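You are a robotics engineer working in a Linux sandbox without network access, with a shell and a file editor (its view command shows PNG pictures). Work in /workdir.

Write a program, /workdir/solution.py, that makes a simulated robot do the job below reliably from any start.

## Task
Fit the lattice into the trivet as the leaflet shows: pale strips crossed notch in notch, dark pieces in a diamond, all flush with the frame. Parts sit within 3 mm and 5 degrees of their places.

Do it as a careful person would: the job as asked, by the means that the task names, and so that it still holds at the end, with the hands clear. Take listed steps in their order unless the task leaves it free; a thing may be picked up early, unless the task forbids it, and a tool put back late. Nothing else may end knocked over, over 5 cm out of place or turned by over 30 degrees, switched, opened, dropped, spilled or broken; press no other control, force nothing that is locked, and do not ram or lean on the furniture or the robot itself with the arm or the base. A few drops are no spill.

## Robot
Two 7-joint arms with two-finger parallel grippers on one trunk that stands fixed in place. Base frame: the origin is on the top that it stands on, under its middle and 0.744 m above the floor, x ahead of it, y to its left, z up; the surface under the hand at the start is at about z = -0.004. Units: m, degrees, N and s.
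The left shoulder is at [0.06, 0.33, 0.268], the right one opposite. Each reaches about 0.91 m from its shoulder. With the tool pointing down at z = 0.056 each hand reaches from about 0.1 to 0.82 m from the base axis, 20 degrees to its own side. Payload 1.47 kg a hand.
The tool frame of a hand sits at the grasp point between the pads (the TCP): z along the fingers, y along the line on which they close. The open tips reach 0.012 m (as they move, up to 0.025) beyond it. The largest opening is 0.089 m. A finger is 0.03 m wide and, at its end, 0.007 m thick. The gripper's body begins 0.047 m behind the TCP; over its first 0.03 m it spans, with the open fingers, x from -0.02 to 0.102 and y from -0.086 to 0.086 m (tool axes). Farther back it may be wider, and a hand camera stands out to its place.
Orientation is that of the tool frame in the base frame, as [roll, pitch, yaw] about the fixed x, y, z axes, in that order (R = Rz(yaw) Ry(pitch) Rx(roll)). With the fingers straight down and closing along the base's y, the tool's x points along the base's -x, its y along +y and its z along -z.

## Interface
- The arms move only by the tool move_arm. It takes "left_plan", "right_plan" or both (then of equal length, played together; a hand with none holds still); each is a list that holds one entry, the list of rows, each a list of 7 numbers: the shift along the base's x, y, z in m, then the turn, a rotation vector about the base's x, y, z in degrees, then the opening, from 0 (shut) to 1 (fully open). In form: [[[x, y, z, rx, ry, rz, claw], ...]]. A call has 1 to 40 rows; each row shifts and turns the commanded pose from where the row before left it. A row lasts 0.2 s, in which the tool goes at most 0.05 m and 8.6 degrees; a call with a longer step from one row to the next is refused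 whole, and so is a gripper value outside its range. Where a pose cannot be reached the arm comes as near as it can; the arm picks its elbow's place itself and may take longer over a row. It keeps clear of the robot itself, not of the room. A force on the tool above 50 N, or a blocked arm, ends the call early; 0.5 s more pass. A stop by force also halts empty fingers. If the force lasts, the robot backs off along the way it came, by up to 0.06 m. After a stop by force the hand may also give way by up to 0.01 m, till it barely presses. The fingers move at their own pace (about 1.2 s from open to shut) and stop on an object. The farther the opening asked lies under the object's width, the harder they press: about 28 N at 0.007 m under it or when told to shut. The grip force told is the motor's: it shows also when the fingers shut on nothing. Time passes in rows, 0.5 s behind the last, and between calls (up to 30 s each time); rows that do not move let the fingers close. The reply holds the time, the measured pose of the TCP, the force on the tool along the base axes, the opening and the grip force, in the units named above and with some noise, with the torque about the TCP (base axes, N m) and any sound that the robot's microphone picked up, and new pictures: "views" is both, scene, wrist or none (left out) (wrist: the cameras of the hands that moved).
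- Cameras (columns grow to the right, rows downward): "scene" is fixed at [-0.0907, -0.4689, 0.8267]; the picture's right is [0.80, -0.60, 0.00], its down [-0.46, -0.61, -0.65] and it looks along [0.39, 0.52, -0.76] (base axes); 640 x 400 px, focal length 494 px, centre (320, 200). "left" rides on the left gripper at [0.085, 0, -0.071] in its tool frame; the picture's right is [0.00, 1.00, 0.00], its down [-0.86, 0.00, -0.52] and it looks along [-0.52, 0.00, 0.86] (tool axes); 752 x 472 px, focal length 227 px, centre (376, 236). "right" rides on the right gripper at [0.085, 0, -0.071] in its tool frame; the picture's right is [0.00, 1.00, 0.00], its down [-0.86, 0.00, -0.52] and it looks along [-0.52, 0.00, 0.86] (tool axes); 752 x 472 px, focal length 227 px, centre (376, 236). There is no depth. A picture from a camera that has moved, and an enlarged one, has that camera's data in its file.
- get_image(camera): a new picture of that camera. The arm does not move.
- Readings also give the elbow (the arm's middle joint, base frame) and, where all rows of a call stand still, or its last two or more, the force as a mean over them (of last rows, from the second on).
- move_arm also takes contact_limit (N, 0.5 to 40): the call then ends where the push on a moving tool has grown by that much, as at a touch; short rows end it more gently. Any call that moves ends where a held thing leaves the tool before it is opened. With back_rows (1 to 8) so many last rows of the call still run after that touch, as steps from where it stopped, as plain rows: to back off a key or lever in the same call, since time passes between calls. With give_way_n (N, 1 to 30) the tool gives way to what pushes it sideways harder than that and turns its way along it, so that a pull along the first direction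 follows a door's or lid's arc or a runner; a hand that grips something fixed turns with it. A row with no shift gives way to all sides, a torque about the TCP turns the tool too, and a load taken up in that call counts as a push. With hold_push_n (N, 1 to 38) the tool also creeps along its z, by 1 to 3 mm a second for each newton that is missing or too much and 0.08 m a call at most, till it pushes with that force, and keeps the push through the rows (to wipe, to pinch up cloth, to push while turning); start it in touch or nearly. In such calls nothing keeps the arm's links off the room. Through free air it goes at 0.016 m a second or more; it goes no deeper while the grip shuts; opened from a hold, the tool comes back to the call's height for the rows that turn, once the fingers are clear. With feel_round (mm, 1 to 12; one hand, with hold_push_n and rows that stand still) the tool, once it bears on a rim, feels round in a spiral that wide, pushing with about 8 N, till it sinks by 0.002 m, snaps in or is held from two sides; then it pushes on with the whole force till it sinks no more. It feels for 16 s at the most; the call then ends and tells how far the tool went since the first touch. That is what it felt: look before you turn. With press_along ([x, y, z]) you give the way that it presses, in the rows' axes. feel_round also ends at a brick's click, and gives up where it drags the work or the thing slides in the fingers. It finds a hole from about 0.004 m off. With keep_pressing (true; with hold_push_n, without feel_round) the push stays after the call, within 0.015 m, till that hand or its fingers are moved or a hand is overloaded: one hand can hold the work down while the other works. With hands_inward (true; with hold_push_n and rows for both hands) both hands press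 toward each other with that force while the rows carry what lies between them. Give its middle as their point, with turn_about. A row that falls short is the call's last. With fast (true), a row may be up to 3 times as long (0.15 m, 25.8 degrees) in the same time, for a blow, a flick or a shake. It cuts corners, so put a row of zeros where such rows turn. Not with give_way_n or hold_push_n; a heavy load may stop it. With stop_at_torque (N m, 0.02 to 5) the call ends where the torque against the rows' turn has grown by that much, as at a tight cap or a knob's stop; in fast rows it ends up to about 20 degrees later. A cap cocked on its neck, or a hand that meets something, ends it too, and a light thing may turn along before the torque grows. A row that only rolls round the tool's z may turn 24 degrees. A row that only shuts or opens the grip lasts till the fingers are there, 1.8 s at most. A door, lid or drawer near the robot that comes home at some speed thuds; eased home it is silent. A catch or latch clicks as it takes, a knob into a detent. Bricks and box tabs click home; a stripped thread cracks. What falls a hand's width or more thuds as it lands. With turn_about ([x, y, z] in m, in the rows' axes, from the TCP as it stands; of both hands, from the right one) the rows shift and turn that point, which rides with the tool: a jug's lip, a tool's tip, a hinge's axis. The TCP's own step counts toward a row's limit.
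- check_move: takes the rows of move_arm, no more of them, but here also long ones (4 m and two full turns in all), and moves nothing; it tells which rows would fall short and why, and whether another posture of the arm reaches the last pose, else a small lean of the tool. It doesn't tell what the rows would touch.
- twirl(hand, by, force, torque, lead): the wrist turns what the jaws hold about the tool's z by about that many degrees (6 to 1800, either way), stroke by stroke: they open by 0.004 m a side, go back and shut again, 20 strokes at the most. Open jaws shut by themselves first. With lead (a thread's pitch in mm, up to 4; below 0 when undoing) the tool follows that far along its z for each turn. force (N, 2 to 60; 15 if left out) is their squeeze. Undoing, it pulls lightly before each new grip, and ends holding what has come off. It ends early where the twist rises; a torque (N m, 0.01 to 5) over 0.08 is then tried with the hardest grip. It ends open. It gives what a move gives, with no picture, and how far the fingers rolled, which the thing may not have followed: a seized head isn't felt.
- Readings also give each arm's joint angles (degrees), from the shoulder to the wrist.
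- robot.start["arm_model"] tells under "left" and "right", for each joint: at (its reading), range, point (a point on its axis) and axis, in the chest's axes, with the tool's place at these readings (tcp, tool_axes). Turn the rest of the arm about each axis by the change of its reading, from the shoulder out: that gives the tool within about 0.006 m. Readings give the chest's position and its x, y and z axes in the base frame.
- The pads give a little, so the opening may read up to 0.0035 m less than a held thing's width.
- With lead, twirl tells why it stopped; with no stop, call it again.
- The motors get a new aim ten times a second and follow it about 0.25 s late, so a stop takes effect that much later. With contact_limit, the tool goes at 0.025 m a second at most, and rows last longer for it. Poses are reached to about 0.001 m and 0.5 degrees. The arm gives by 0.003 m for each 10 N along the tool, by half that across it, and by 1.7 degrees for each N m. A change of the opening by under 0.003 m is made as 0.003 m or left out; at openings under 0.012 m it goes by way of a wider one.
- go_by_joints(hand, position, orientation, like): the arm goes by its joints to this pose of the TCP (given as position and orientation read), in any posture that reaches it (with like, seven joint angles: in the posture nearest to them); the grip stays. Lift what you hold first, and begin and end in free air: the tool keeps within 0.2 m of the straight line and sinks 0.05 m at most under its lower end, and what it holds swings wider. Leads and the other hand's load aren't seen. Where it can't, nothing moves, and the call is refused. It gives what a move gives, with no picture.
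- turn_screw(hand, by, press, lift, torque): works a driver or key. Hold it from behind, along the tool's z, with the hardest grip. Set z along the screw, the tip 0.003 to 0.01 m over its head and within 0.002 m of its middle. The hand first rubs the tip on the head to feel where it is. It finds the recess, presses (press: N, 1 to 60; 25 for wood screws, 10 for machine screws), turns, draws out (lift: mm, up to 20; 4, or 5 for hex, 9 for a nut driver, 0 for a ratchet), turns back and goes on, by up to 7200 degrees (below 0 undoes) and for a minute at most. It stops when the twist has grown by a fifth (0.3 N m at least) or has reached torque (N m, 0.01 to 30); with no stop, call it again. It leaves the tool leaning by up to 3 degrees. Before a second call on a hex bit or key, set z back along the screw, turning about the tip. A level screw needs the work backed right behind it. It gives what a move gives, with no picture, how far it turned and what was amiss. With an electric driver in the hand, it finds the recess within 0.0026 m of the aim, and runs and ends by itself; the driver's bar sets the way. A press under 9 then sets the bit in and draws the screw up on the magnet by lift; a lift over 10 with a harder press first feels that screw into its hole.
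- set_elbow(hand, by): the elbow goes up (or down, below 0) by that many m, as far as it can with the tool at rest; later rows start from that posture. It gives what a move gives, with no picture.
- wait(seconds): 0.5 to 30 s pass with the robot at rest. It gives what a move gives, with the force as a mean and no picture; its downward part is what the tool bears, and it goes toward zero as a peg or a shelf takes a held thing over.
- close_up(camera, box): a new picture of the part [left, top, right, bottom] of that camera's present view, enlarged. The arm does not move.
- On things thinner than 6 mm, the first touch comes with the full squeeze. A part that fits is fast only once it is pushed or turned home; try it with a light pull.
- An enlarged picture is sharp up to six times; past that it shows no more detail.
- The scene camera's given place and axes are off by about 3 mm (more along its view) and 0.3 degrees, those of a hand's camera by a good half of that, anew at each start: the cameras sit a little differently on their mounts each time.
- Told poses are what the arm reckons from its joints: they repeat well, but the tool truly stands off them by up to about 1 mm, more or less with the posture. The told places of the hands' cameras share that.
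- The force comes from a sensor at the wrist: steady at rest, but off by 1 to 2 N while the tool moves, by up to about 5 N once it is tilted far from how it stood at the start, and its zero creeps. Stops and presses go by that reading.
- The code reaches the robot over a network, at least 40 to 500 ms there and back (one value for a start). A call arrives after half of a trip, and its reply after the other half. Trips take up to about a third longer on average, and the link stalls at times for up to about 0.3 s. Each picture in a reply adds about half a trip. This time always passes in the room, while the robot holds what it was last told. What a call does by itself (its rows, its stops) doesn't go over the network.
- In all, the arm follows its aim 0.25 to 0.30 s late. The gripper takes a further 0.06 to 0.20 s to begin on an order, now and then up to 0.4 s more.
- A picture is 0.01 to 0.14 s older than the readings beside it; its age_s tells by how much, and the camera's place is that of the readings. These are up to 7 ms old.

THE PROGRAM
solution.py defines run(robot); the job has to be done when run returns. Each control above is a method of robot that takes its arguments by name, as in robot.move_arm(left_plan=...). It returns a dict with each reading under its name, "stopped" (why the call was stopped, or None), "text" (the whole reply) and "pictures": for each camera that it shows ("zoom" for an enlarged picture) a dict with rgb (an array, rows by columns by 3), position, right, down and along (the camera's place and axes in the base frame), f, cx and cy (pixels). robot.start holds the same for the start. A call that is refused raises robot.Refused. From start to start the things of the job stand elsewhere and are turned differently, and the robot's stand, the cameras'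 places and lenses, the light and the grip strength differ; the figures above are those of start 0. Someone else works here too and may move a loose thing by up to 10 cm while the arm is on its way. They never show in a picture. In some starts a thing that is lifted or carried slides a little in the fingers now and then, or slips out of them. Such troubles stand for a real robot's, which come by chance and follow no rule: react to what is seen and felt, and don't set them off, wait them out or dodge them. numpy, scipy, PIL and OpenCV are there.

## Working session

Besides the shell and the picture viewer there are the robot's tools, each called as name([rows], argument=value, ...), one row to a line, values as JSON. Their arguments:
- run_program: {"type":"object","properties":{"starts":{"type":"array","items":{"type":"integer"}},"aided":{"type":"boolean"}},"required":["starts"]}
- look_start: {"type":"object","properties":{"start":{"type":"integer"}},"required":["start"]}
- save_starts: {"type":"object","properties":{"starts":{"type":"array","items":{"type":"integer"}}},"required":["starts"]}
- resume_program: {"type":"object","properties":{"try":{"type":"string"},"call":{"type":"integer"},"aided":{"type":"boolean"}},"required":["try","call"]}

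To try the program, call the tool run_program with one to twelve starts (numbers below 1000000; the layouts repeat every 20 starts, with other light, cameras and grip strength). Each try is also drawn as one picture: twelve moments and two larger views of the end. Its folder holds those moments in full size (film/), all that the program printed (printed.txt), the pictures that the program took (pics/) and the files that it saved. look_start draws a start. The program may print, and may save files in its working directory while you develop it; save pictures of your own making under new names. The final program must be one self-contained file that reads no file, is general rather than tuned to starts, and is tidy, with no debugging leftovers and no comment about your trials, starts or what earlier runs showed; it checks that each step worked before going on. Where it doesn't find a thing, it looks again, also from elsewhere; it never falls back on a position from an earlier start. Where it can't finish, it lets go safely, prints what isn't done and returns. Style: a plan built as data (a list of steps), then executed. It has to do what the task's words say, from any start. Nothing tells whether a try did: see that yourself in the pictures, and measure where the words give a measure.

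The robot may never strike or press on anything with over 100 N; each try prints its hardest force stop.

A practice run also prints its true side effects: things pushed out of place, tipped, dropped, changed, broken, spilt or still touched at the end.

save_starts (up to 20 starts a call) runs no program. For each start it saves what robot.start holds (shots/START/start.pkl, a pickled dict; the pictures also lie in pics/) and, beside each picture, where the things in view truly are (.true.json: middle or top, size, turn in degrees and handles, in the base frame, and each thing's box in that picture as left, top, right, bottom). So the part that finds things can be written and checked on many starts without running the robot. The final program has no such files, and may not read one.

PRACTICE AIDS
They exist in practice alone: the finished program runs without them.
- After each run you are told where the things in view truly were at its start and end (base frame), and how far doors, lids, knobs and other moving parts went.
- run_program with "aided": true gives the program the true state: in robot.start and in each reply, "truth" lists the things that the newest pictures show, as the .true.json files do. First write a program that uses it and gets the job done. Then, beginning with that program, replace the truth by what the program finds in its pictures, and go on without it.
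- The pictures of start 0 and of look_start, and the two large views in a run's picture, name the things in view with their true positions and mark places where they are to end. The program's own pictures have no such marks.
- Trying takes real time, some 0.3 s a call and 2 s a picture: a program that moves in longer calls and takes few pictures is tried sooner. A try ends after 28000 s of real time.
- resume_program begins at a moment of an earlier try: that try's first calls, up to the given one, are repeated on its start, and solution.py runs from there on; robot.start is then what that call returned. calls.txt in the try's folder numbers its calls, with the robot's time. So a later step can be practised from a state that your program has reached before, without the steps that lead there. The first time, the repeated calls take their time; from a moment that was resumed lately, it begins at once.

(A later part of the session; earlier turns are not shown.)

```bash
cd /workdir && wc -l src/* && cat src/a_head.py src/b_geometry.py src/d_hand.py
```

```text
   52 src/a_head.py
  216 src/b_geometry.py
  195 src/c_vision.py
  191 src/c_world.py
  163 src/d_hand.py
  448 src/e_job.py
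   61 src/zdev.py
 1326 total
"""Fits the lattice into the trivet.

Each hand first calibrates its camera on the frame. A part is then found by fitting its
model to pictures, gripped, measured in the fingers, lined up with the frame as the same
camera sees it, and lowered under a force limit. The parts go in in the leaflet's order.
"""

import functools
import itertools
import math
from dataclasses import dataclass

import cv2
import numpy as np
from scipy.spatial import ConvexHull
from scipy.spatial.transform import Rotation

MM = 0.001

# The kit's proportions in mm. Its actual size is measured on the frame.
PITCH = 48.0
THICK = 6.0
HEIGHT = 19.3
STRIP_LENGTH = 195.2
PIECE_LENGTH = 59.0
NOTCH = 6.7
SLOT = (4.75, 6.4)
FRAME_OUTER = 110.35
FRAME_INNER = 93.15
FRAME_HEIGHT = 24.0
BLOCK_HEIGHT = 11.0
BOARD_HALF = (163.0, 421.0)

# The gripper, in m and tool axes.
MAX_OPENING = 0.089
TIP = 0.0246
FINGER_HALF_WIDTH = 0.015
FINGER_THICK = 0.0066
KNUCKLE_THICK = 0.015
KNUCKLE_ABOVE_TIP = 0.008
CAMERA_AXES = np.array([[0, -0.8558, -0.5173], [1, 0, 0], [0, -0.5173, 0.8558]])
SHOULDER = (0.06, 0.33)
INNER_REACH = 0.205
WRIST_TO_TIP = 0.27

UP = np.array([0.0, 0.0, 1.0])
DOWNWARD = np.diag([-1.0, 1.0, -1.0])


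class Failed(Exception):
    """A step did not work out."""


# ---------------------------------------------------------------- poses and shapes

def turn(vector):
    """The rotation matrix of a rotation vector in degrees."""
    return Rotation.from_rotvec(vector, degrees=True).as_matrix()


def turn_of(matrix):
    return Rotation.from_matrix(matrix).as_rotvec(degrees=True)


def pose(axes=np.eye(3), origin=(0, 0, 0)):
    result = np.eye(4)
    result[:3, :3] = axes
    result[:3, 3] = origin
    return result


def shift(x=0.0, y=0.0, z=0.0):
    return pose(origin=(x, y, z))


def spin(x=0.0, y=0.0, z=0.0):
    return pose(turn([x, y, z]))


def nudge(step):
    """The pose of three shifts in mm and three turns in degrees."""
    return pose(turn(step[3:6]), np.asarray(step[:3]) * MM)


def step_of(transform):
    return np.concatenate([transform[:3, 3] / MM, turn_of(transform[:3, :3])])


def carry(transform, points):
    return np.asarray(points) @ transform[:3, :3].T + transform[:3, 3]


def between(a, b):
    """Pose b in the axes of pose a."""
    return np.linalg.inv(a) @ b


def heading(transform):
    return math.degrees(math.atan2(transform[1, 0], transform[0, 0]))


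def lean_and_yaw(axes):
    """Splits a tool's turn from pointing down into a yaw and then a lean."""
    back = -axes[:, 2]
    axis = np.cross(UP, back)
    size = np.linalg.norm(axis)
    lean = axis * math.degrees(math.atan2(size, back[2])) / max(size, 1e-9)
    return lean, heading(turn(-lean) @ axes @ DOWNWARD)


def pointing_down(origin, yaw):
    return pose(turn(UP * yaw) @ DOWNWARD, origin)


def about(point, vector):
    """A turn by a rotation vector about a point."""
    return shift(*point) @ spin(*vector) @ shift(*-np.asarray(point))


def in_jaws(held):
    """A part's pose in the tool's axes once the jaws have squared and centred it."""
    across = held[:3, np.abs(held[1, :3]).argmax()]
    across = across * np.sign(across[1])
    squared = about((0, 0, TIP - 0.004), np.degrees(np.cross(across, [0, 1, 0]))) @ held
    return shift(y=-squared[1, 3]) @ squared


def box(xs, ys, zs):
    return np.array(list(itertools.product(xs, ys, zs)), float)


def edge_samples(a, b):
    """Points along an edge, more densely on a short one."""
    count = math.ceil(2 * math.sqrt(np.linalg.norm(b - a) / MM))
    return a + np.outer((np.arange(count) + 0.5) / count, b - a)


def planes_of(lump):
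    return np.unique(ConvexHull(lump).equations.round(7), axis=0)


class Solid:
    """A union of convex lumps, with points on its edges and the faces that meet there."""

    def __init__(self, lumps):
        self.lumps = lumps
        hulls = [ConvexHull(lump) for lump in lumps]
        self.planes = [planes_of(lump) for lump in lumps]
        rows = []
        for index, hull in enumerate(hulls):
            for face, neighbours in enumerate(hull.neighbors):
                for other in neighbours[neighbours > face]:
                    normals = hull.equations[[face, other], :3]
                    if normals[0] @ normals[1] > 0.999:
                        continue
                    a, b = hull.points[np.intersect1d(hull.simplices[face], hull.simplices[other])]
                    along = (b - a) / np.linalg.norm(b - a)
                    rows += [(p, along, *normals) for p in edge_samples(a, b) if not self.holds(p, index)]
        self.points, self.along, self.face_a, self.face_b = np.array(rows).transpose(1, 0, 2)

    def holds(self, point, but):
        return any((planes[:, :3] @ point + planes[:, 3]).max() < 1e-5
                   for index, planes in enumerate(self.planes) if index != but)

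    def hides(self, points, eye):
        """Which of the points lie behind the solid, seen from the eye."""
        hidden = np.zeros(len(points), bool)
        for planes in self.planes:
            start = points @ planes[:, :3].T + planes[:, 3] + 0.1 * MM
            rate = (eye - points) @ planes[:, :3].T
            cut = -start / np.where(np.abs(rate) < 1e-12, 1e-12, rate)
            enters = np.where(rate < 0, cut, 0).max(1)
            leaves = np.where(rate >= 0, cut, 1).min(1)
            hidden |= enters < leaves
        return hidden

    def edges(self, eye, outline_only):
        """The visible edge points, the edges' directions, and the way out of the solid."""
        sight = eye - self.points
        front_a = (sight * self.face_a).sum(1) > 0
        front_b = (sight * self.face_b).sum(1) > 0
        keep = front_a ^ front_b if outline_only else front_a | front_b
        points, along, sight = self.points[keep], self.along[keep], sight[keep]
        outward = np.cross(along, sight)
        outward *= np.sign((outward * (self.face_a + self.face_b)[keep]).sum(1, keepdims=True))
        outward /= np.linalg.norm(outward, axis=1, keepdims=True) + 1e-12
        keep = ~self.hides(points + outward * 0.3 * MM - sight if outline_only else points, eye)
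        return points[keep], along[keep], outward[keep]


class Rim:
    """The outline of the frame's top face, with its slots."""

    def __init__(self, unit):
        depth, width = SLOT
        path = [(FRAME_INNER, FRAME_INNER)]
        for middle in (PITCH, 0, -PITCH):
            path += [(FRAME_INNER, middle + width / 2), (FRAME_INNER + depth, middle + width / 2),
                     (FRAME_INNER + depth, middle - width / 2), (FRAME_INNER, middle - width / 2)]
        path.append((FRAME_INNER, -FRAME_INNER))
        sides = [((FRAME_OUTER, -FRAME_OUTER), (FRAME_OUTER, FRAME_OUTER)), *zip(path, path[1:])]
        rows = []
        for quarter, side in itertools.product(range(4), sides):
            a, b = (turn(UP * 90 * quarter) @ [*end, 0] * unit for end in side)
            along = (b - a) / np.linalg.norm(b - a)
            rows += [(p, along, np.cross(along, UP)) for p in edge_samples(a, b)]
        self.samples = tuple(np.array(rows).transpose(1, 0, 2))

    def edges(self, eye, outline_only):
        return self.samples


def chamfered_bar(x0, x1, z0, z1, end=1.0, side=0.6, rise=1.0):
    half = THICK / 2
    return np.vstack([box((x0, x1), (-half, half), (z0 + rise, z1 - rise)),
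                      box((x0 + end, x1 - end), (side - half, half - side), (z0, z1))])


def strip_solid(unit):
    """A strip along x with its notches toward +z."""
    cuts = [middle + sign * NOTCH / 2 for middle in (-PITCH, 0, PITCH) for sign in (-1, 1)]
    ends = [-STRIP_LENGTH / 2, *cuts, STRIP_LENGTH / 2]
    teeth = [chamfered_bar(a, b, -HEIGHT / 2, HEIGHT / 2) for a, b in zip(ends[::2], ends[1::2])]
    bridges = [chamfered_bar(a - 2, b + 2, -HEIGHT / 2, 0) for a, b in zip(cuts[::2], cuts[1::2])]
    return Solid([lump * unit for lump in teeth + bridges])


def piece_solid(unit, inset=1.0, rise=1.6):
    """A pointed piece along x, standing on edge."""
    corners = []
    for less, z in ((0, HEIGHT / 2 - rise), (inset, HEIGHT / 2)):
        tip, half = PIECE_LENGTH / 2 - less * math.sqrt(2), THICK / 2 - less
        corners += [box((-tip, tip), (0,), (-z, z)), box((half - tip, tip - half), (-half, half), (-z, z))]
    return Solid([np.vstack(corners) * unit])


def frame_points(unit):
    """Points on top of the frame's walls and of the blocks that hold its corners."""
    wall = box(np.linspace(FRAME_INNER, FRAME_OUTER, 5), np.linspace(-FRAME_OUTER, FRAME_OUTER, 60), (0,))
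    corner = np.linspace(FRAME_OUTER - 32, FRAME_OUTER + 18, 12)
    block = box(corner, corner, (BLOCK_HEIGHT - FRAME_HEIGHT,))
    side = np.vstack([wall, block[block.max(1) > FRAME_OUTER]]) * unit
    return np.vstack([side @ turn(UP * 90 * quarter) for quarter in range(4)])


def gripper_lumps(opening):
    """Rough convex lumps of the gripper in tool axes."""
    half, xs = opening / 2, (-FINGER_HALF_WIDTH, FINGER_HALF_WIDTH)
    lumps = [box((-0.02, 0.021), (-0.086, 0.086), (-0.06, -0.046))]
    for side in (-1, 1):
        lumps += [box(xs, (side * half, side * (half + FINGER_THICK)), (-0.02, TIP)),
                  box(xs, (side * half, side * (half + KNUCKLE_THICK)), (-0.02, TIP - KNUCKLE_ABOVE_TIP)),
                  np.vstack([box(xs, (side * half, side * (half + 0.021)), (-0.008,)),
                             box(xs, (side * half, side * 0.065), (-0.047,))])]
    return lumps



@functools.cache
def gripper_planes(opening):
    return [planes_of(lump) for lump in gripper_lumps(opening)]


def clearance(tool, opening, points):
    """About how far the nearest of the points stays from the gripper."""
    local = carry(np.linalg.inv(tool), points)
    local = local[np.abs(local).max(1) < 0.1]
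    return min((local @ planes[:, :3].T + planes[:, 3]).max(1).min(initial=1.0) for planes in gripper_planes(opening))

# ---------------------------------------------------------------- a hand

class Dropped(Failed):
    """The part has left the fingers."""


class Hand:
    """One arm with its gripper and camera.

    aim is the pose that was last commanded, load the part in the fingers (its pose in the
    tool's axes), and frame the trivet's pose as this arm reckons it.
    """

    def __init__(self, robot, side):
        self.robot, self.side = robot, side
        self.sign = 1 if side == "left" else -1
        self.readings = robot.start
        self.aim = self.measured
        self.opening = self.width
        self.load = None
        picture = robot.start["pictures"][side]
        axes = camera_axes(picture) @ CAMERA_AXES.T
        self.told_camera = axes.T @ (picture["position"] - self.aim[:3, 3])
        self.mount = pose(CAMERA_AXES, self.told_camera)
        self.gains = np.ones(3, np.float32)
        self.frame = None
        self.parked = False

    def reading(self, name):
        return np.array(self.readings[f"{self.side}_{name}"], float)

    @property
    def measured(self):
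        axes = Rotation.from_euler("xyz", self.reading("orientation"), degrees=True).as_matrix()
        return pose(axes, self.reading("position"))

    @property
    def width(self):
        return float(self.reading("grip_width"))

    def wrist_angle(self, tool):
        """Roughly the last joint's angle at a pose; at +-180 the camera faces the shoulder."""
        x, y, _ = self.from_shoulder(tool[:3, 3])
        return self.sign * (lean_and_yaw(tool[:3, :3])[1] - math.degrees(math.atan2(y, x))) % 360 - 180

    def from_shoulder(self, point):
        """The level way from the arm's own base to a point."""
        return np.array([point[0] - SHOULDER[0], point[1] - self.sign * SHOULDER[1], 0])

    def strain(self, tool):
        """A cost that rises as the wrist nears its limit or the camera nears the arm's own base."""
        wrist = abs(self.wrist_angle(tool))
        gap = np.linalg.norm(self.from_shoulder(carry(tool, (0.1, 0, -0.08))))
        return wrist / 200 + max(0, wrist - 140) + max(0, 0.16 - gap) / MM

    def within_reach(self, tool):
        """The pose, leaned outward about the fingertips where the elbow could not fold far enough."""
        way = self.from_shoulder(tool[:3, 3])
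        lean = math.degrees(max(0, INNER_REACH - np.linalg.norm(way)) / WRIST_TO_TIP)
        return about(carry(tool, (0, 0, TIP)), np.cross(UP, way) / np.linalg.norm(way) * lean) @ tool

    def yaw_change(self, goal):
        """The turn about the vertical toward a pose, taken the way that the wrist can go."""
        change = lean_and_yaw(goal[:3, :3])[1] - lean_and_yaw(self.aim[:3, :3])[1]
        if np.linalg.norm(turn_of(between(self.aim, goal)[:3, :3])) < 20:
            return (change + 180) % 360 - 180
        wanted = self.sign * (self.wrist_angle(goal) - self.reading("joint angles")[6])
        return change + 360 * round((wanted - change) / 360)

    def play(self, rows, **limits):
        """Sends rows; returns whether all of them ran."""
        self.parked = False
        for first in range(0, len(rows), 40):
            plan = [[*map(float, row), self.opening / MAX_OPENING] for row in rows[first:first + 40]]
            self.readings = self.robot.move_arm(**{f"{self.side}_plan": [plan]}, **limits)
            stopped = self.readings["stopped"]
            if stopped:
                self.aim = self.measured
            if self.load and self.width < THICK * MM / 2:
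                self.load = None
                raise Dropped("the part slipped out of the fingers")
            if stopped:
                return False
        return True

    def glide(self, goal, pace=0.035, **limits):
        """Moves on a straight line, by at most pace a row; returns whether it arrived."""
        lean, yaw = lean_and_yaw(self.aim[:3, :3])
        tilt, swing = lean_and_yaw(goal[:3, :3])[0] - lean, self.yaw_change(goal)
        way = goal[:3, 3] - self.aim[:3, 3]
        count = math.ceil(max(np.linalg.norm(way) / pace, (abs(swing) + np.linalg.norm(tilt)) / 8, 1))
        shares = np.linspace(0, 1, count + 1)
        if count > 3 and not limits:
            shares = np.interp(np.arange(count + 3), [0, 1, 2, count, count + 1, count + 2],
                               np.array([0, 0.3, 1, count - 1, count - 0.3, count]) / count)
        axes = [turn(lean + tilt * s) @ turn(UP * (yaw + swing * s)) @ DOWNWARD for s in shares]
        rows = [[*way * share, *turn_of(b @ a.T)] for share, a, b in zip(np.diff(shares), axes, axes[1:])]
        start, self.aim = self.aim, goal.copy()
        arrived = self.play(rows, **limits)
        if not arrived and "as much as was asked" in self.readings["stopped"]:
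            share = (self.measured - start)[:3, 3] @ way / (way @ way)
            self.aim = pose(goal[:3, :3], start[:3, 3] + way * share)
        return arrived

    def error(self, goal):
        """How far the measured pose is from a goal, in m and degrees."""
        off = between(goal, self.measured)
        return np.linalg.norm(off[:3, 3]), np.linalg.norm(turn_of(off[:3, :3]))

    def go(self, goal, pace=0.035):
        """Moves through free air and makes sure of having arrived."""
        for _ in range(2):
            self.glide(goal, pace)
            distance, angle = self.error(goal)
            if distance < 2.5 * MM and angle < 1.5:
                self.aim = goal @ nudge(step_of(between(goal, self.measured)) / 5)
                return
            self.aim = self.measured
            if self.readings["stopped"]:
                break
        raise Failed(f"the {self.side} hand did not get where it should")

    def feel(self, goal, force, pace=0.002):
        """Moves slowly till it meets that force; returns whether the way was free."""
        free = self.glide(goal, pace, contact_limit=force)
        if free and "out of reach" in self.readings["text"]:
            self.aim = self.measured
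            raise Failed(f"the {self.side} hand does not reach that far")
        return free

    def wiggle_down(self, depth, radius=2 * MM, turns=3):
        """Sinks by the depth, the second half of it in a widening spiral."""
        shares = np.linspace(0, 1, 8 * turns + 1)
        angles = 2 * math.pi * turns * shares
        spiral = np.column_stack([radius * shares * np.cos(angles), radius * shares * np.sin(angles),
                                  -depth * (1 + shares) / 2])
        path = np.vstack([(0, 0, 0), spiral, (0, 0, -depth)])
        self.aim = shift(z=-depth) @ self.aim
        self.play([[*row, 0, 0, 0] for row in np.diff(path, axis=0)])

    def set_opening(self, opening):
        self.opening = opening
        self.play([[0] * 6])

    def rest(self):
        """Takes fresh readings at a standstill."""
        self.play([[0] * 6] * 2)

    def view(self, middle=(376, 236), zoom=1.0):
        half = np.array([376, 236]) / zoom
        middle = np.clip(middle, half, [752, 472] - half)
        corners = [float(value) for value in (*(middle - half), *(middle + half))]
        return View(self.robot.close_up(camera=self.side, box=corners)["pictures"]["zoom"], self)

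    def view_of(self, points, margin=10):
        """The closest picture that holds these points of the base frame."""
        local = carry(np.linalg.inv(self.measured @ self.mount), points)
        lens = self.robot.start["pictures"][self.side]
        pixels = local[:, :2] / np.maximum(local[:, 2:], 0.01) * lens["f"] + [lens["cx"], lens["cy"]]
        low, high = pixels.min(0).clip(0) - margin, pixels.max(0).clip(None, [752, 472]) + margin
        return self.view((low + high) / 2, float(np.clip(([752, 472] / (high - low)).min(), 1.05, 6)))
```

```bash
cd /workdir && cat src/e_job.py | head -420
```

```text
# ---------------------------------------------------------------- the job

LOOK_OPENING = 0.014
NARROW_OPENING = 0.012
FLUSH = 0.0012
ENTRY_SHIFTS = ((-0.2, 0), (-0.6, 0.7), (-0.6, -0.7), (0.6, 0))
TRAVEL_HEIGHT = 0.065
HANDOVER_GAP = 0.034
HANDOVER_OFFSET = 0.006
SURVEY = ((0.07, 0.0), (-0.07, 0.0), (-0.09, 0.15), (0.09, 0.15), (0.07, 0.30), (-0.07, 0.30))
OVERLOOKS = ((0.33, 0.0, 0.28), (0.27, 0.08, 0.36), (0.40, -0.08, 0.36))


@dataclass(eq=False)
class Step:
    """One part to be fitted, with its seat in the frame (mm of the kit's proportions, degrees)."""
    name: str
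    kind: str
    x: float
    y: float
    yaw: float
    notches: int = 0


def make_plan():
    """The leaflet's steps: lower strips, upper strips, then the diamond's left and right half."""
    lines = (PITCH, 0, -PITCH)
    plan = [Step(f"lower strip {n}", "strip", x, 0, 90, notches=1) for n, x in enumerate(lines, 1)]
    plan += [Step(f"upper strip {n}", "strip", 0, -y, 0, notches=-1) for n, y in enumerate(lines, 1)]
    near, far = PITCH / 2, (PITCH + THICK / 2 + FRAME_INNER) / 2
    cells = ((far, near), (near, far), (-near, far), (-far, near))
    for half, side in (("left", 1), ("right", -1)):
        plan += [Step(f"{half} piece {n}", "piece", x, side * y, -45 * side * np.sign(x))
                 for n, (x, y) in enumerate(cells, 1)]
    return plan


@dataclass
class Grip:
    """A tool pose in a part's axes, and the opening with which the fingers come down."""
    tool: np.ndarray
    opening: float
    cost: float


class Job:
    def __init__(self, robot):
        self.robot = robot
        self.left, self.right = Hand(robot, "left"), Hand(robot, "right")
        self.busy = self.left
        self.kit = None
        self.parts = []
        self.done = []

    def other(self, hand):
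        return self.right if hand is self.left else self.left

    def park(self, hand):
        if not hand.parked:
            if not hand.load:
                hand.opening = LOOK_OPENING
            hand.go(pointing_down((0.33, hand.sign * 0.42, 0.28), hand.sign * 90))
            hand.parked = True

    def find_frame(self, hand):
        """Finds the frame from high up, and sizes it with a second picture from nearer by."""
        rim = Rim(MM)
        for x, y, z in OVERLOOKS:
            hand.go(pointing_down((x, hand.sign * y, z), 0))
            views = [hand.view((376, 150), 1.4)]
            guess = spot_frame(views[0])

            def place(step, view):
                return between(view.camera, guess @ nudge(step)) @ pose(np.eye(3) * (1 + step[6] / 100))

            fit = align(views, rim, place, [20, 20, 0, 0, 0, 5, 8], (10, 6, 4, 2, 1.5), BRIGHTER)
            if fit.support < 0.5:
                continue
            hand.go(pointing_down(carry(guess @ nudge(fit.step), (0, 0, 0.17)), 0))
            views.append(hand.view((376, 150), 1.4))
            fit = align(views, rim, place, [20, 20, 20, 0, 0, 5, 8], (8, 5, 3, 2, 1.5), BRIGHTER, start=fit.step)
            print('find', fit.step.round(2), round(fit.support, 2))
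            if fit.support > 0.5:
                return guess @ nudge(fit.step), MM * (1 + fit.step[6] / 100), views
        raise Failed("the frame was not found")

    def calibrate(self, hand):
        """Finds the frame, its size and the camera's true place on the hand."""
        guess, unit, views = self.find_frame(hand)
        for yaw in (0, 90, 180):
            hand.go(guess @ pointing_down((0, 0, 0.08), hand.sign * yaw))
            views.append(hand.view((376, 190), 1.2))

        def mount(step):
            return shift(*step[7:9] * MM) @ pose(turn(step[9:]) @ CAMERA_AXES, hand.told_camera)

        def place(step, view):
            size = pose(np.eye(3) * (1 + step[6] / 100))
            return between(view.tool @ mount(step), guess @ nudge(step)) @ size

        spread = [10, 10, 10, 0, 0, 2, 3, 3, 3, 0.3, 0.3, 0.3]
        fit = align(views, Rim(unit), place, spread, (5, 3, 2, 1, 0.7), BRIGHTER)
        print('cal', fit.step.round(2), round(fit.support, 2))
        if fit.support < 0.6:
            raise Failed("the frame is not seen clearly")
        unit *= 1 + fit.step[6] / 100
        self.kit = Kit((unit + self.kit.unit) / 2 if self.kit else unit)
        frame = guess @ nudge(fit.step)
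        spot = frame @ pointing_down(np.array([-FRAME_OUTER - FRAME_INNER, PITCH, 0]) / 2 * unit, hand.sign * 90)
        hand.opening = 0.0
        hand.go(shift(z=TIP + 0.014) @ spot)
        if hand.feel(shift(z=TIP - 0.010) @ spot, 3):
            raise Failed("the frame's rim was not felt")
        rise = hand.measured[2, 3] - TIP - frame[2, 3]
        hand.frame, hand.mount = shift(z=rise) @ frame, shift(z=-rise) @ mount(fit.step)
        colour = board_colour(self.kit, hand.frame, views)
        hand.gains = hand.gains * BOARD_TINT * colour[1] / colour
        print('rise', hand.gains.round(2), rise, unit, hand.frame[:3, 3], heading(hand.frame))
        hand.opening = LOOK_OPENING
        hand.go(shift(z=TIP + 0.08) @ spot)

    def clear_of_leaflet(self, tool):
        """How far the hand stays from the leaflet, which leans back behind the board."""
        corners = carry(tool, np.vstack([box((-0.03, 0.03), (-0.07, 0.07), (-0.047, -0.15)),
                                         box((0.105,), (-0.03, 0.03), (-0.05, -0.12))]))
        limit = BOARD_HALF[0] * self.kit.unit + 0.02 + 0.48 * (corners[:, 2] - self.kit.board)
        return (limit - corners[:, 0])[np.abs(corners[:, 1]) < 0.25].min(initial=1.0)

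    def travel(self, hand, goal):
        """Goes to a pose in the frame's axes, above the parts, and turns only well clear of the leaflet."""
        start, end = between(hand.frame, hand.aim), goal.copy()
        stops = []
        for stop in (start, end):
            stop[2, 3] = max(stop[2, 3], TRAVEL_HEIGHT)
            back = stop.copy()
            if abs(hand.yaw_change(hand.frame @ goal)) > 10:
                back[0, 3] = min(back[0, 3], 0.075)
            stops.append((stop, back))
        for stop in (*stops[0], *stops[1][::-1], goal):
            if np.abs(step_of(between(hand.aim, hand.frame @ stop))).max() > 1:
                hand.go(hand.frame @ stop)

    def survey(self, hand):
        """Looks over the hand's half of the board and notes the loose parts there."""
        self.park(self.other(hand))
        hand.opening = LOOK_OPENING
        views = []
        for x, y in SURVEY:
            self.travel(hand, pointing_down((x, hand.sign * (y + 0.085), 0.21), hand.sign * 90))
            views.append(hand.view((376, 128), 1.85))
        found = parts_on_board(self.kit, hand.frame, views, (0, hand.sign * 0.195), (0.18, 0.245))
        print('survey', ' '.join('%s(%d,%d,%d|%d|%.2f)' % (p.kind[0], *p.place[:3, 3] * 1e3, round(p.place[2, 2]), p.support) for p in found))
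        self.parts = found + [part for part in self.parts if hand.sign * part.place[1, 3] < -0.05]

    def obstacles(self, but=None):
        others = [carry(part.place, self.kit.solid[part.kind].points) for part in self.parts if part is not but]
        seated = [carry(self.seat(step), self.kit.solid[step.kind].points) for step in self.done]
        return np.vstack([self.kit.walls, *others, *seated])

    def seat(self, step):
        place = shift(step.x * self.kit.unit, step.y * self.kit.unit, -self.kit.half_height) @ spin(z=step.yaw)
        return place @ spin(x=180) if step.notches < 0 else place

    def grips(self, hand, part, step):
        """The ways to take a part from above: by its faces if it stands, else by its edges near an end."""
        kit = self.kit
        level = shift(*part.place[:3, 3]) @ spin(z=heading(part.place))
        if part.upright:
            mid_cell = PITCH / 2 * kit.unit / MM
            offsets = {0: {0: 0, 7: 2, -7: 3, 14: 5, -14: 7}, 1: {0: 0, 12: 1, 24: 2, 36: 5},
                       -1: {mid_cell: 0, 0: 6}}[step.notches]
            depths = {8: 0, 6.5: 2} if part.kind == "piece" else {9.5: 0, 8: 1, 6.5: 3}
            openings = {LOOK_OPENING: 0, NARROW_OPENING: 1}
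            leans = {0: 0, -14: 3, 14: 3}
            top = kit.half_height
        else:
            reach = HANDOVER_GAP - HANDOVER_OFFSET if part.kind == "piece" else HANDOVER_GAP + 0.008
            offsets = {-reach / MM: 0, reach / MM: 1}
            depths = {THICK - 0.5: 0}
            openings = {2 * kit.half_height + 0.008: 0, 2 * kit.half_height + 0.004: 1}
            leans = {0: 0}
            top = kit.half_thick
        for yaw, offset, depth, opening, lean in itertools.product((0, 180), offsets, depths, openings, leans):
            tool = level @ pointing_down((0, 0, top - depth * MM), yaw) @ spin(x=lean) @ shift(offset * MM, 0, -TIP)
            tool[2, 3] += between(level, part.place)[2, 0] * between(level, tool)[0, 3] * 0.7
            tool = between(hand.frame, hand.within_reach(hand.frame @ tool))
            yield Grip(between(level, tool), opening, offsets[offset] + depths[depth] + openings[opening] + leans[lean])

    def grip_pose(self, part, grip):
        return shift(*part.place[:3, 3]) @ spin(z=heading(part.place)) @ grip.tool

    def best_grip(self, hand, part, step):
        """The grip that keeps best clear of everything."""
        obstacles, grips = self.obstacles(but=part), list(self.grips(hand, part, step))
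        for grip in grips:
            tool = self.grip_pose(part, grip)
            grip.cost += 4 * max(0, 2.5 - clearance(tool, grip.opening, obstacles) / MM)
            grip.cost += max(0, 10 - self.clear_of_leaflet(tool) / MM) / 2 + hand.strain(hand.frame @ tool)
            if not part.upright:
                grip.cost += 20 + 50 * (self.offered_edge(hand, between(tool, part.place)) * step.notches < 0)
        return min(grips, key=lambda grip: grip.cost)

    def sight(self, hand, part, grip):
        """Hovers over a part and measures its place anew."""
        hand.opening = grip.opening
        views = []
        for height in (0.075,) if part.upright else (0.075, 0.035):
            self.travel(hand, shift(z=height) @ self.grip_pose(part, grip))
            views.append(hand.view_of(carry(hand.frame @ part.place, self.kit.solid[part.kind].points), margin=25))
        seen = outline_fit(self.kit, hand.frame, views, part, (6, 4, 3, 2, 1.5))
        print('sight', step_of(between(part.place, seen.place)).round(1), round(seen.support, 2), 'cost', round(grip.cost, 1))
        if seen.support < 0.7:
            raise Failed("the part is no longer where it was")
        part.place = seen.place

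    def close_on(self, hand, kind, place, width):
        """Shuts the fingers on a part at a place in the frame's axes."""
        hand.set_opening(0.0)
        print('grip', hand.width, hand.reading('contact_force'))
        if not -0.002 < hand.width - width < 0.0015:
            hand.set_opening(max(width, hand.width) + 0.008)
            raise Failed("the fingers did not close on the part")
        hand.load = Part(kind, in_jaws(between(hand.measured, hand.frame @ place)))

    def pick(self, hand, part, grip):
        self.sight(hand, part, grip)
        tool = hand.frame @ self.grip_pose(part, grip)
        hand.go(tool @ shift(z=-0.02))
        if not hand.feel(tool if part.upright else tool @ shift(z=2 * MM), 3, pace=0.003):
            short = hand.measured[2, 3] - tool[2, 3]
            print('pick touched', round(short * 1e3, 1))
            if short > 1.5 * MM:
                raise Failed("the fingers met something on the way down")
            hand.glide(shift(z=1.1 * MM) @ hand.aim)
        self.close_on(hand, part.kind, part.place, 2 * (self.kit.half_thick if part.upright else self.kit.half_height))
        self.parts.remove(part)
        hand.go(shift(z=0.03) @ hand.aim, pace=0.01)
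        self.inspect(hand)

    def inspect(self, hand):
        """Measures how the part sits in the fingers."""
        part = hand.load
        view = hand.view_of(carry(hand.measured @ part.place, self.kit.solid[part.kind].points), margin=20)
        part.place = held_pose(self.kit, view, part.kind, part.place)

    def offered_edge(self, giver, held):
        """Which edge of a part that is held flat will face the other hand: +1 for the notched one."""
        return giver.sign * np.sign(held[1, 2])

    def hand_over(self, giver):
        """Passes a part that is held by its edges to the other hand, which takes it by its faces."""
        taker, kit, kind, held = self.other(giver), self.kit, giver.load.kind, giver.load.place
        spot = shift(0, giver.sign * 0.22, 0.05)
        self.travel(giver, spot @ pointing_down((0, 0, TIP), 180))
        giver.go(giver.frame @ spot @ spin(x=-45 * giver.sign) @ pointing_down((0, 0, 0), 180) @ shift(*-held[:3, 3]))
        place = between(giver.frame, giver.measured) @ held
        edge = spin(x=90 - 90 * self.offered_edge(giver, held))
        aside = np.sign(np.linalg.inv(held)[0, 3]) * -HANDOVER_OFFSET * (kind == "piece")
        grips = [edge @ pointing_down((aside, 0, kit.half_height - 0.009 + TIP), yaw) for yaw in (0, 180)]
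        tool = taker.frame @ max((place @ grip for grip in grips), key=lambda tool: tool[0, 0])
        taker.opening = 0.02
        self.travel(taker, spot @ pointing_down((0, taker.sign * 0.17, 0.11), 180))
        taker.go(tool @ shift(z=-0.06))
        taker.go(tool @ shift(z=-0.02))
        if not taker.feel(tool, 4, pace=0.004):
            raise Failed("the hands met")
        self.close_on(taker, kind, place, 2 * kit.half_thick)
        giver.let_go(2 * kit.half_height + 0.012)
        giver.go(giver.aim @ shift(z=-0.06), pace=0.02)
        self.park(giver)
        taker.go(taker.frame @ spot @ pointing_down((0.03, 0, 0.01), 180))
        self.inspect(taker)

    def measure_frame(self, hand, view):
        frame, fit = locate([view], self.kit.rim, hand.frame, [2, 2, 0.5, 0.05, 0.05, 1], (4, 3, 2, 1, 0.7), BRIGHTER)
        print('frame', fit.step.round(2), round(fit.support, 2))
        if fit.support < 0.45:
            raise Failed("the frame is not where it was")
        return frame

    def best_way_round(self, hand, place):
        """The place for the held part, turned end for end or upside down as suits the hand."""
        def cost(candidate):
            tool = candidate @ np.linalg.inv(hand.load.place)
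            return hand.strain(hand.frame @ tool) + max(0, 10 - self.clear_of_leaflet(tool) / MM) + 1000 * tool[2, 2]

        return min((place @ spin(z=yaw) @ spin(x=roll) for yaw in (0, 180) for roll in (0, 90, 180, 270)), key=cost)

    def level_on_rim(self, hand, seat):
        """Rests a strip on the rim beside its slots, which levels it in the fingers and tells its height."""
        on_rim = hand.frame @ shift(z=2 * self.kit.half_height) @ seat @ shift(y=0.010)
        tool = on_rim @ np.linalg.inv(hand.load.place)
        hand.go(shift(z=0.010) @ tool)
        if hand.feel(shift(z=-0.010) @ tool, 10):
            raise Failed("the strip did not meet the rim")
        early = hand.measured[2, 3] - tool[2, 3]
        print('level', round(early * 1e3, 1))
        hand.load.place = between(shift(z=early) @ tool, on_rim)
        hand.go(shift(z=0.008) @ hand.aim)

    def room_to_lower(self, tool):
        """How deep the part can go before the fingers meet the frame or the lattice."""
        if clearance(tool, NARROW_OPENING, self.obstacles()) > 2 * MM:
            return 2 * self.kit.half_height
        tips = carry(tool, box((-FINGER_HALF_WIDTH, FINGER_HALF_WIDTH), (0,), (TIP,)))
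        return 2 * self.kit.half_height + tips[:, 2].min() - 1.5 * MM

    def lower(self, hand, tool, depth):
        """Lowers the held part by that depth toward where the tool would have it seated; returns whether it went."""
        entry = shift(z=2 * self.kit.half_height) @ tool
        goal = shift(z=-depth) @ entry
        hand.go(shift(z=0.005) @ entry)
        if hand.load.kind == "strip":
            hand.go(entry)
        elif hand.feel(goal, 5):
            return True
        hand.wiggle_down(3 * MM)
        free = hand.feel(goal, 10)
        print('lowered', free, hand.reading('contact_force'), round((hand.measured[2, 3] - goal[2, 3]) * 1e3, 1))
        return hand.measured[2, 3] - goal[2, 3] < 2 * MM

    def insert(self, hand, step):
        """Lines the held part up with its seat, lowers it in, lets go and sees to it that it is flush."""
        seat = self.best_way_round(hand, self.seat(step))
        hover = shift(z=2 * self.kit.half_height + 0.012) @ seat @ np.linalg.inv(hand.load.place)
        self.travel(hand, hover)
        for x, y in ENTRY_SHIFTS:
            if step.kind == "strip":
                self.level_on_rim(hand, seat)
                hand.go(hand.frame @ hover)
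            frame = self.measure_frame(hand, hand.view((376, 200), 1.3))
            tool = seat @ np.linalg.inv(hand.load.place)
            if self.lower(hand, frame @ tool @ shift(x * MM, y * MM), self.room_to_lower(tool)):
                break
            print('NOTE blocked')
            hand.go(frame @ hover, pace=0.01)
        else:
            raise Failed("the part does not go into its seat")
        proud = between(frame, hand.measured)[2, 3] - tool[2, 3]
        hand.let_go(NARROW_OPENING)
        hand.go(pose(hand.aim[:3, :3], [*hand.aim[:2, 3], frame[2, 3] + TIP + 0.02]), pace=0.01)
        print('proud', round(proud * 1e3, 1))
        if proud > FLUSH / 2:
            self.press(hand, step, frame, seat)

    def press(self, hand, step, frame, seat):
        """Presses a part home with the shut fingers and feels whether it is flush."""
        axis = heading(seat)
        yaw = min((axis, axis + 180), key=lambda yaw: abs(hand.yaw_change(frame @ pointing_down(seat[:3, 3], yaw))))
        hand.opening = 0.0
        for force in (8, 16, 28):
            heights = []
            for along in (0, -1.5, 1.5) if step.kind == "strip" else (0,):
                x, y, _ = carry(seat, (along * PITCH * self.kit.unit, 0, 0))
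                spot = frame @ pointing_down((x, y, TIP), yaw)
                hand.go(shift(z=0.02) @ spot)
                hand.feel(shift(z=-0.008 - force / 2000) @ spot, force)
                heights.append(hand.measured[2, 3] - spot[2, 3])
                hand.go(shift(z=0.02) @ spot)
            print('pressed', (np.array(heights) * 1e3).round(1))
            if min(heights) < -2 * FLUSH:
                break
            if max(heights[-2:]) < FLUSH:
                return
        raise Failed("the part is not flush in its seat")

    def put_down(self, hand):
        """Sets the held part down on a free spot of the board."""
        kit, kind, obstacles = self.kit, hand.load.kind, self.obstacles()

        def room(spot):
            spine = kit.spine(Part(kind, spot))[::5]
            return min(np.linalg.norm(obstacles[:, None, :2] - spine[:, :2], axis=2).min(), 0.04)

        spots = [shift(0.132 * kit.unit / MM, side * y, kit.board) @ spin(z=90)
                 for side in (hand.sign, -hand.sign) for y in (0.24, 0.30, 0.18)]
        place = self.best_way_round(hand, max(spots, key=room))
        tool = place @ np.linalg.inv(hand.load.place)
        self.travel(hand, shift(z=0.04) @ tool)
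        hand.feel(hand.frame @ shift(z=-0.005) @ tool, 8)
        hand.glide(shift(z=1.1 * MM) @ hand.aim)
        hand.let_go(hand.width + 0.008)
        hand.go(shift(z=0.04) @ hand.aim, pace=0.01)

    def withdraw(self):
        """Draws both hands back along their fingers and puts down what they hold."""
        for hand in (self.left, self.right):
            if not hand.parked:
                hand.glide(hand.aim @ shift(z=-0.04), pace=0.01)
        for hand in (self.left, self.right):
            if hand.load:
                self.park(self.other(hand))
                self.put_down(hand)

    def nearer_hand(self, part):
        return self.left if part.place[1, 3] > 0 else self.right

    def look_again(self, count):
        """Looks for the loose parts till that many are known."""
        for hand in (self.busy, self.other(self.busy)):
            self.survey(hand)
            if len(self.parts) >= count:
                return
        print('NOTE missing part')

    def attempt(self, step):
        choices = [part for part in self.parts if part.kind == step.kind
                   and (not part.upright or step.notches in (0, np.sign(part.place[2, 2])))]
        if not choices:
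            raise Failed("no part for it is in sight")
        part, grip = min(((part, self.best_grip(self.nearer_hand(part), part, step)) for part in choices),
                         key=lambda pair: pair[1].cost + 5 * np.linalg.norm(pair[0].place[:2, 3]))
        hand = self.busy = self.nearer_hand(part)
        self.park(self.other(hand))
        self.pick(hand, part, grip)
        if not part.upright:
            self.hand_over(hand)
            hand = self.other(hand)
        self.insert(hand, step)
```

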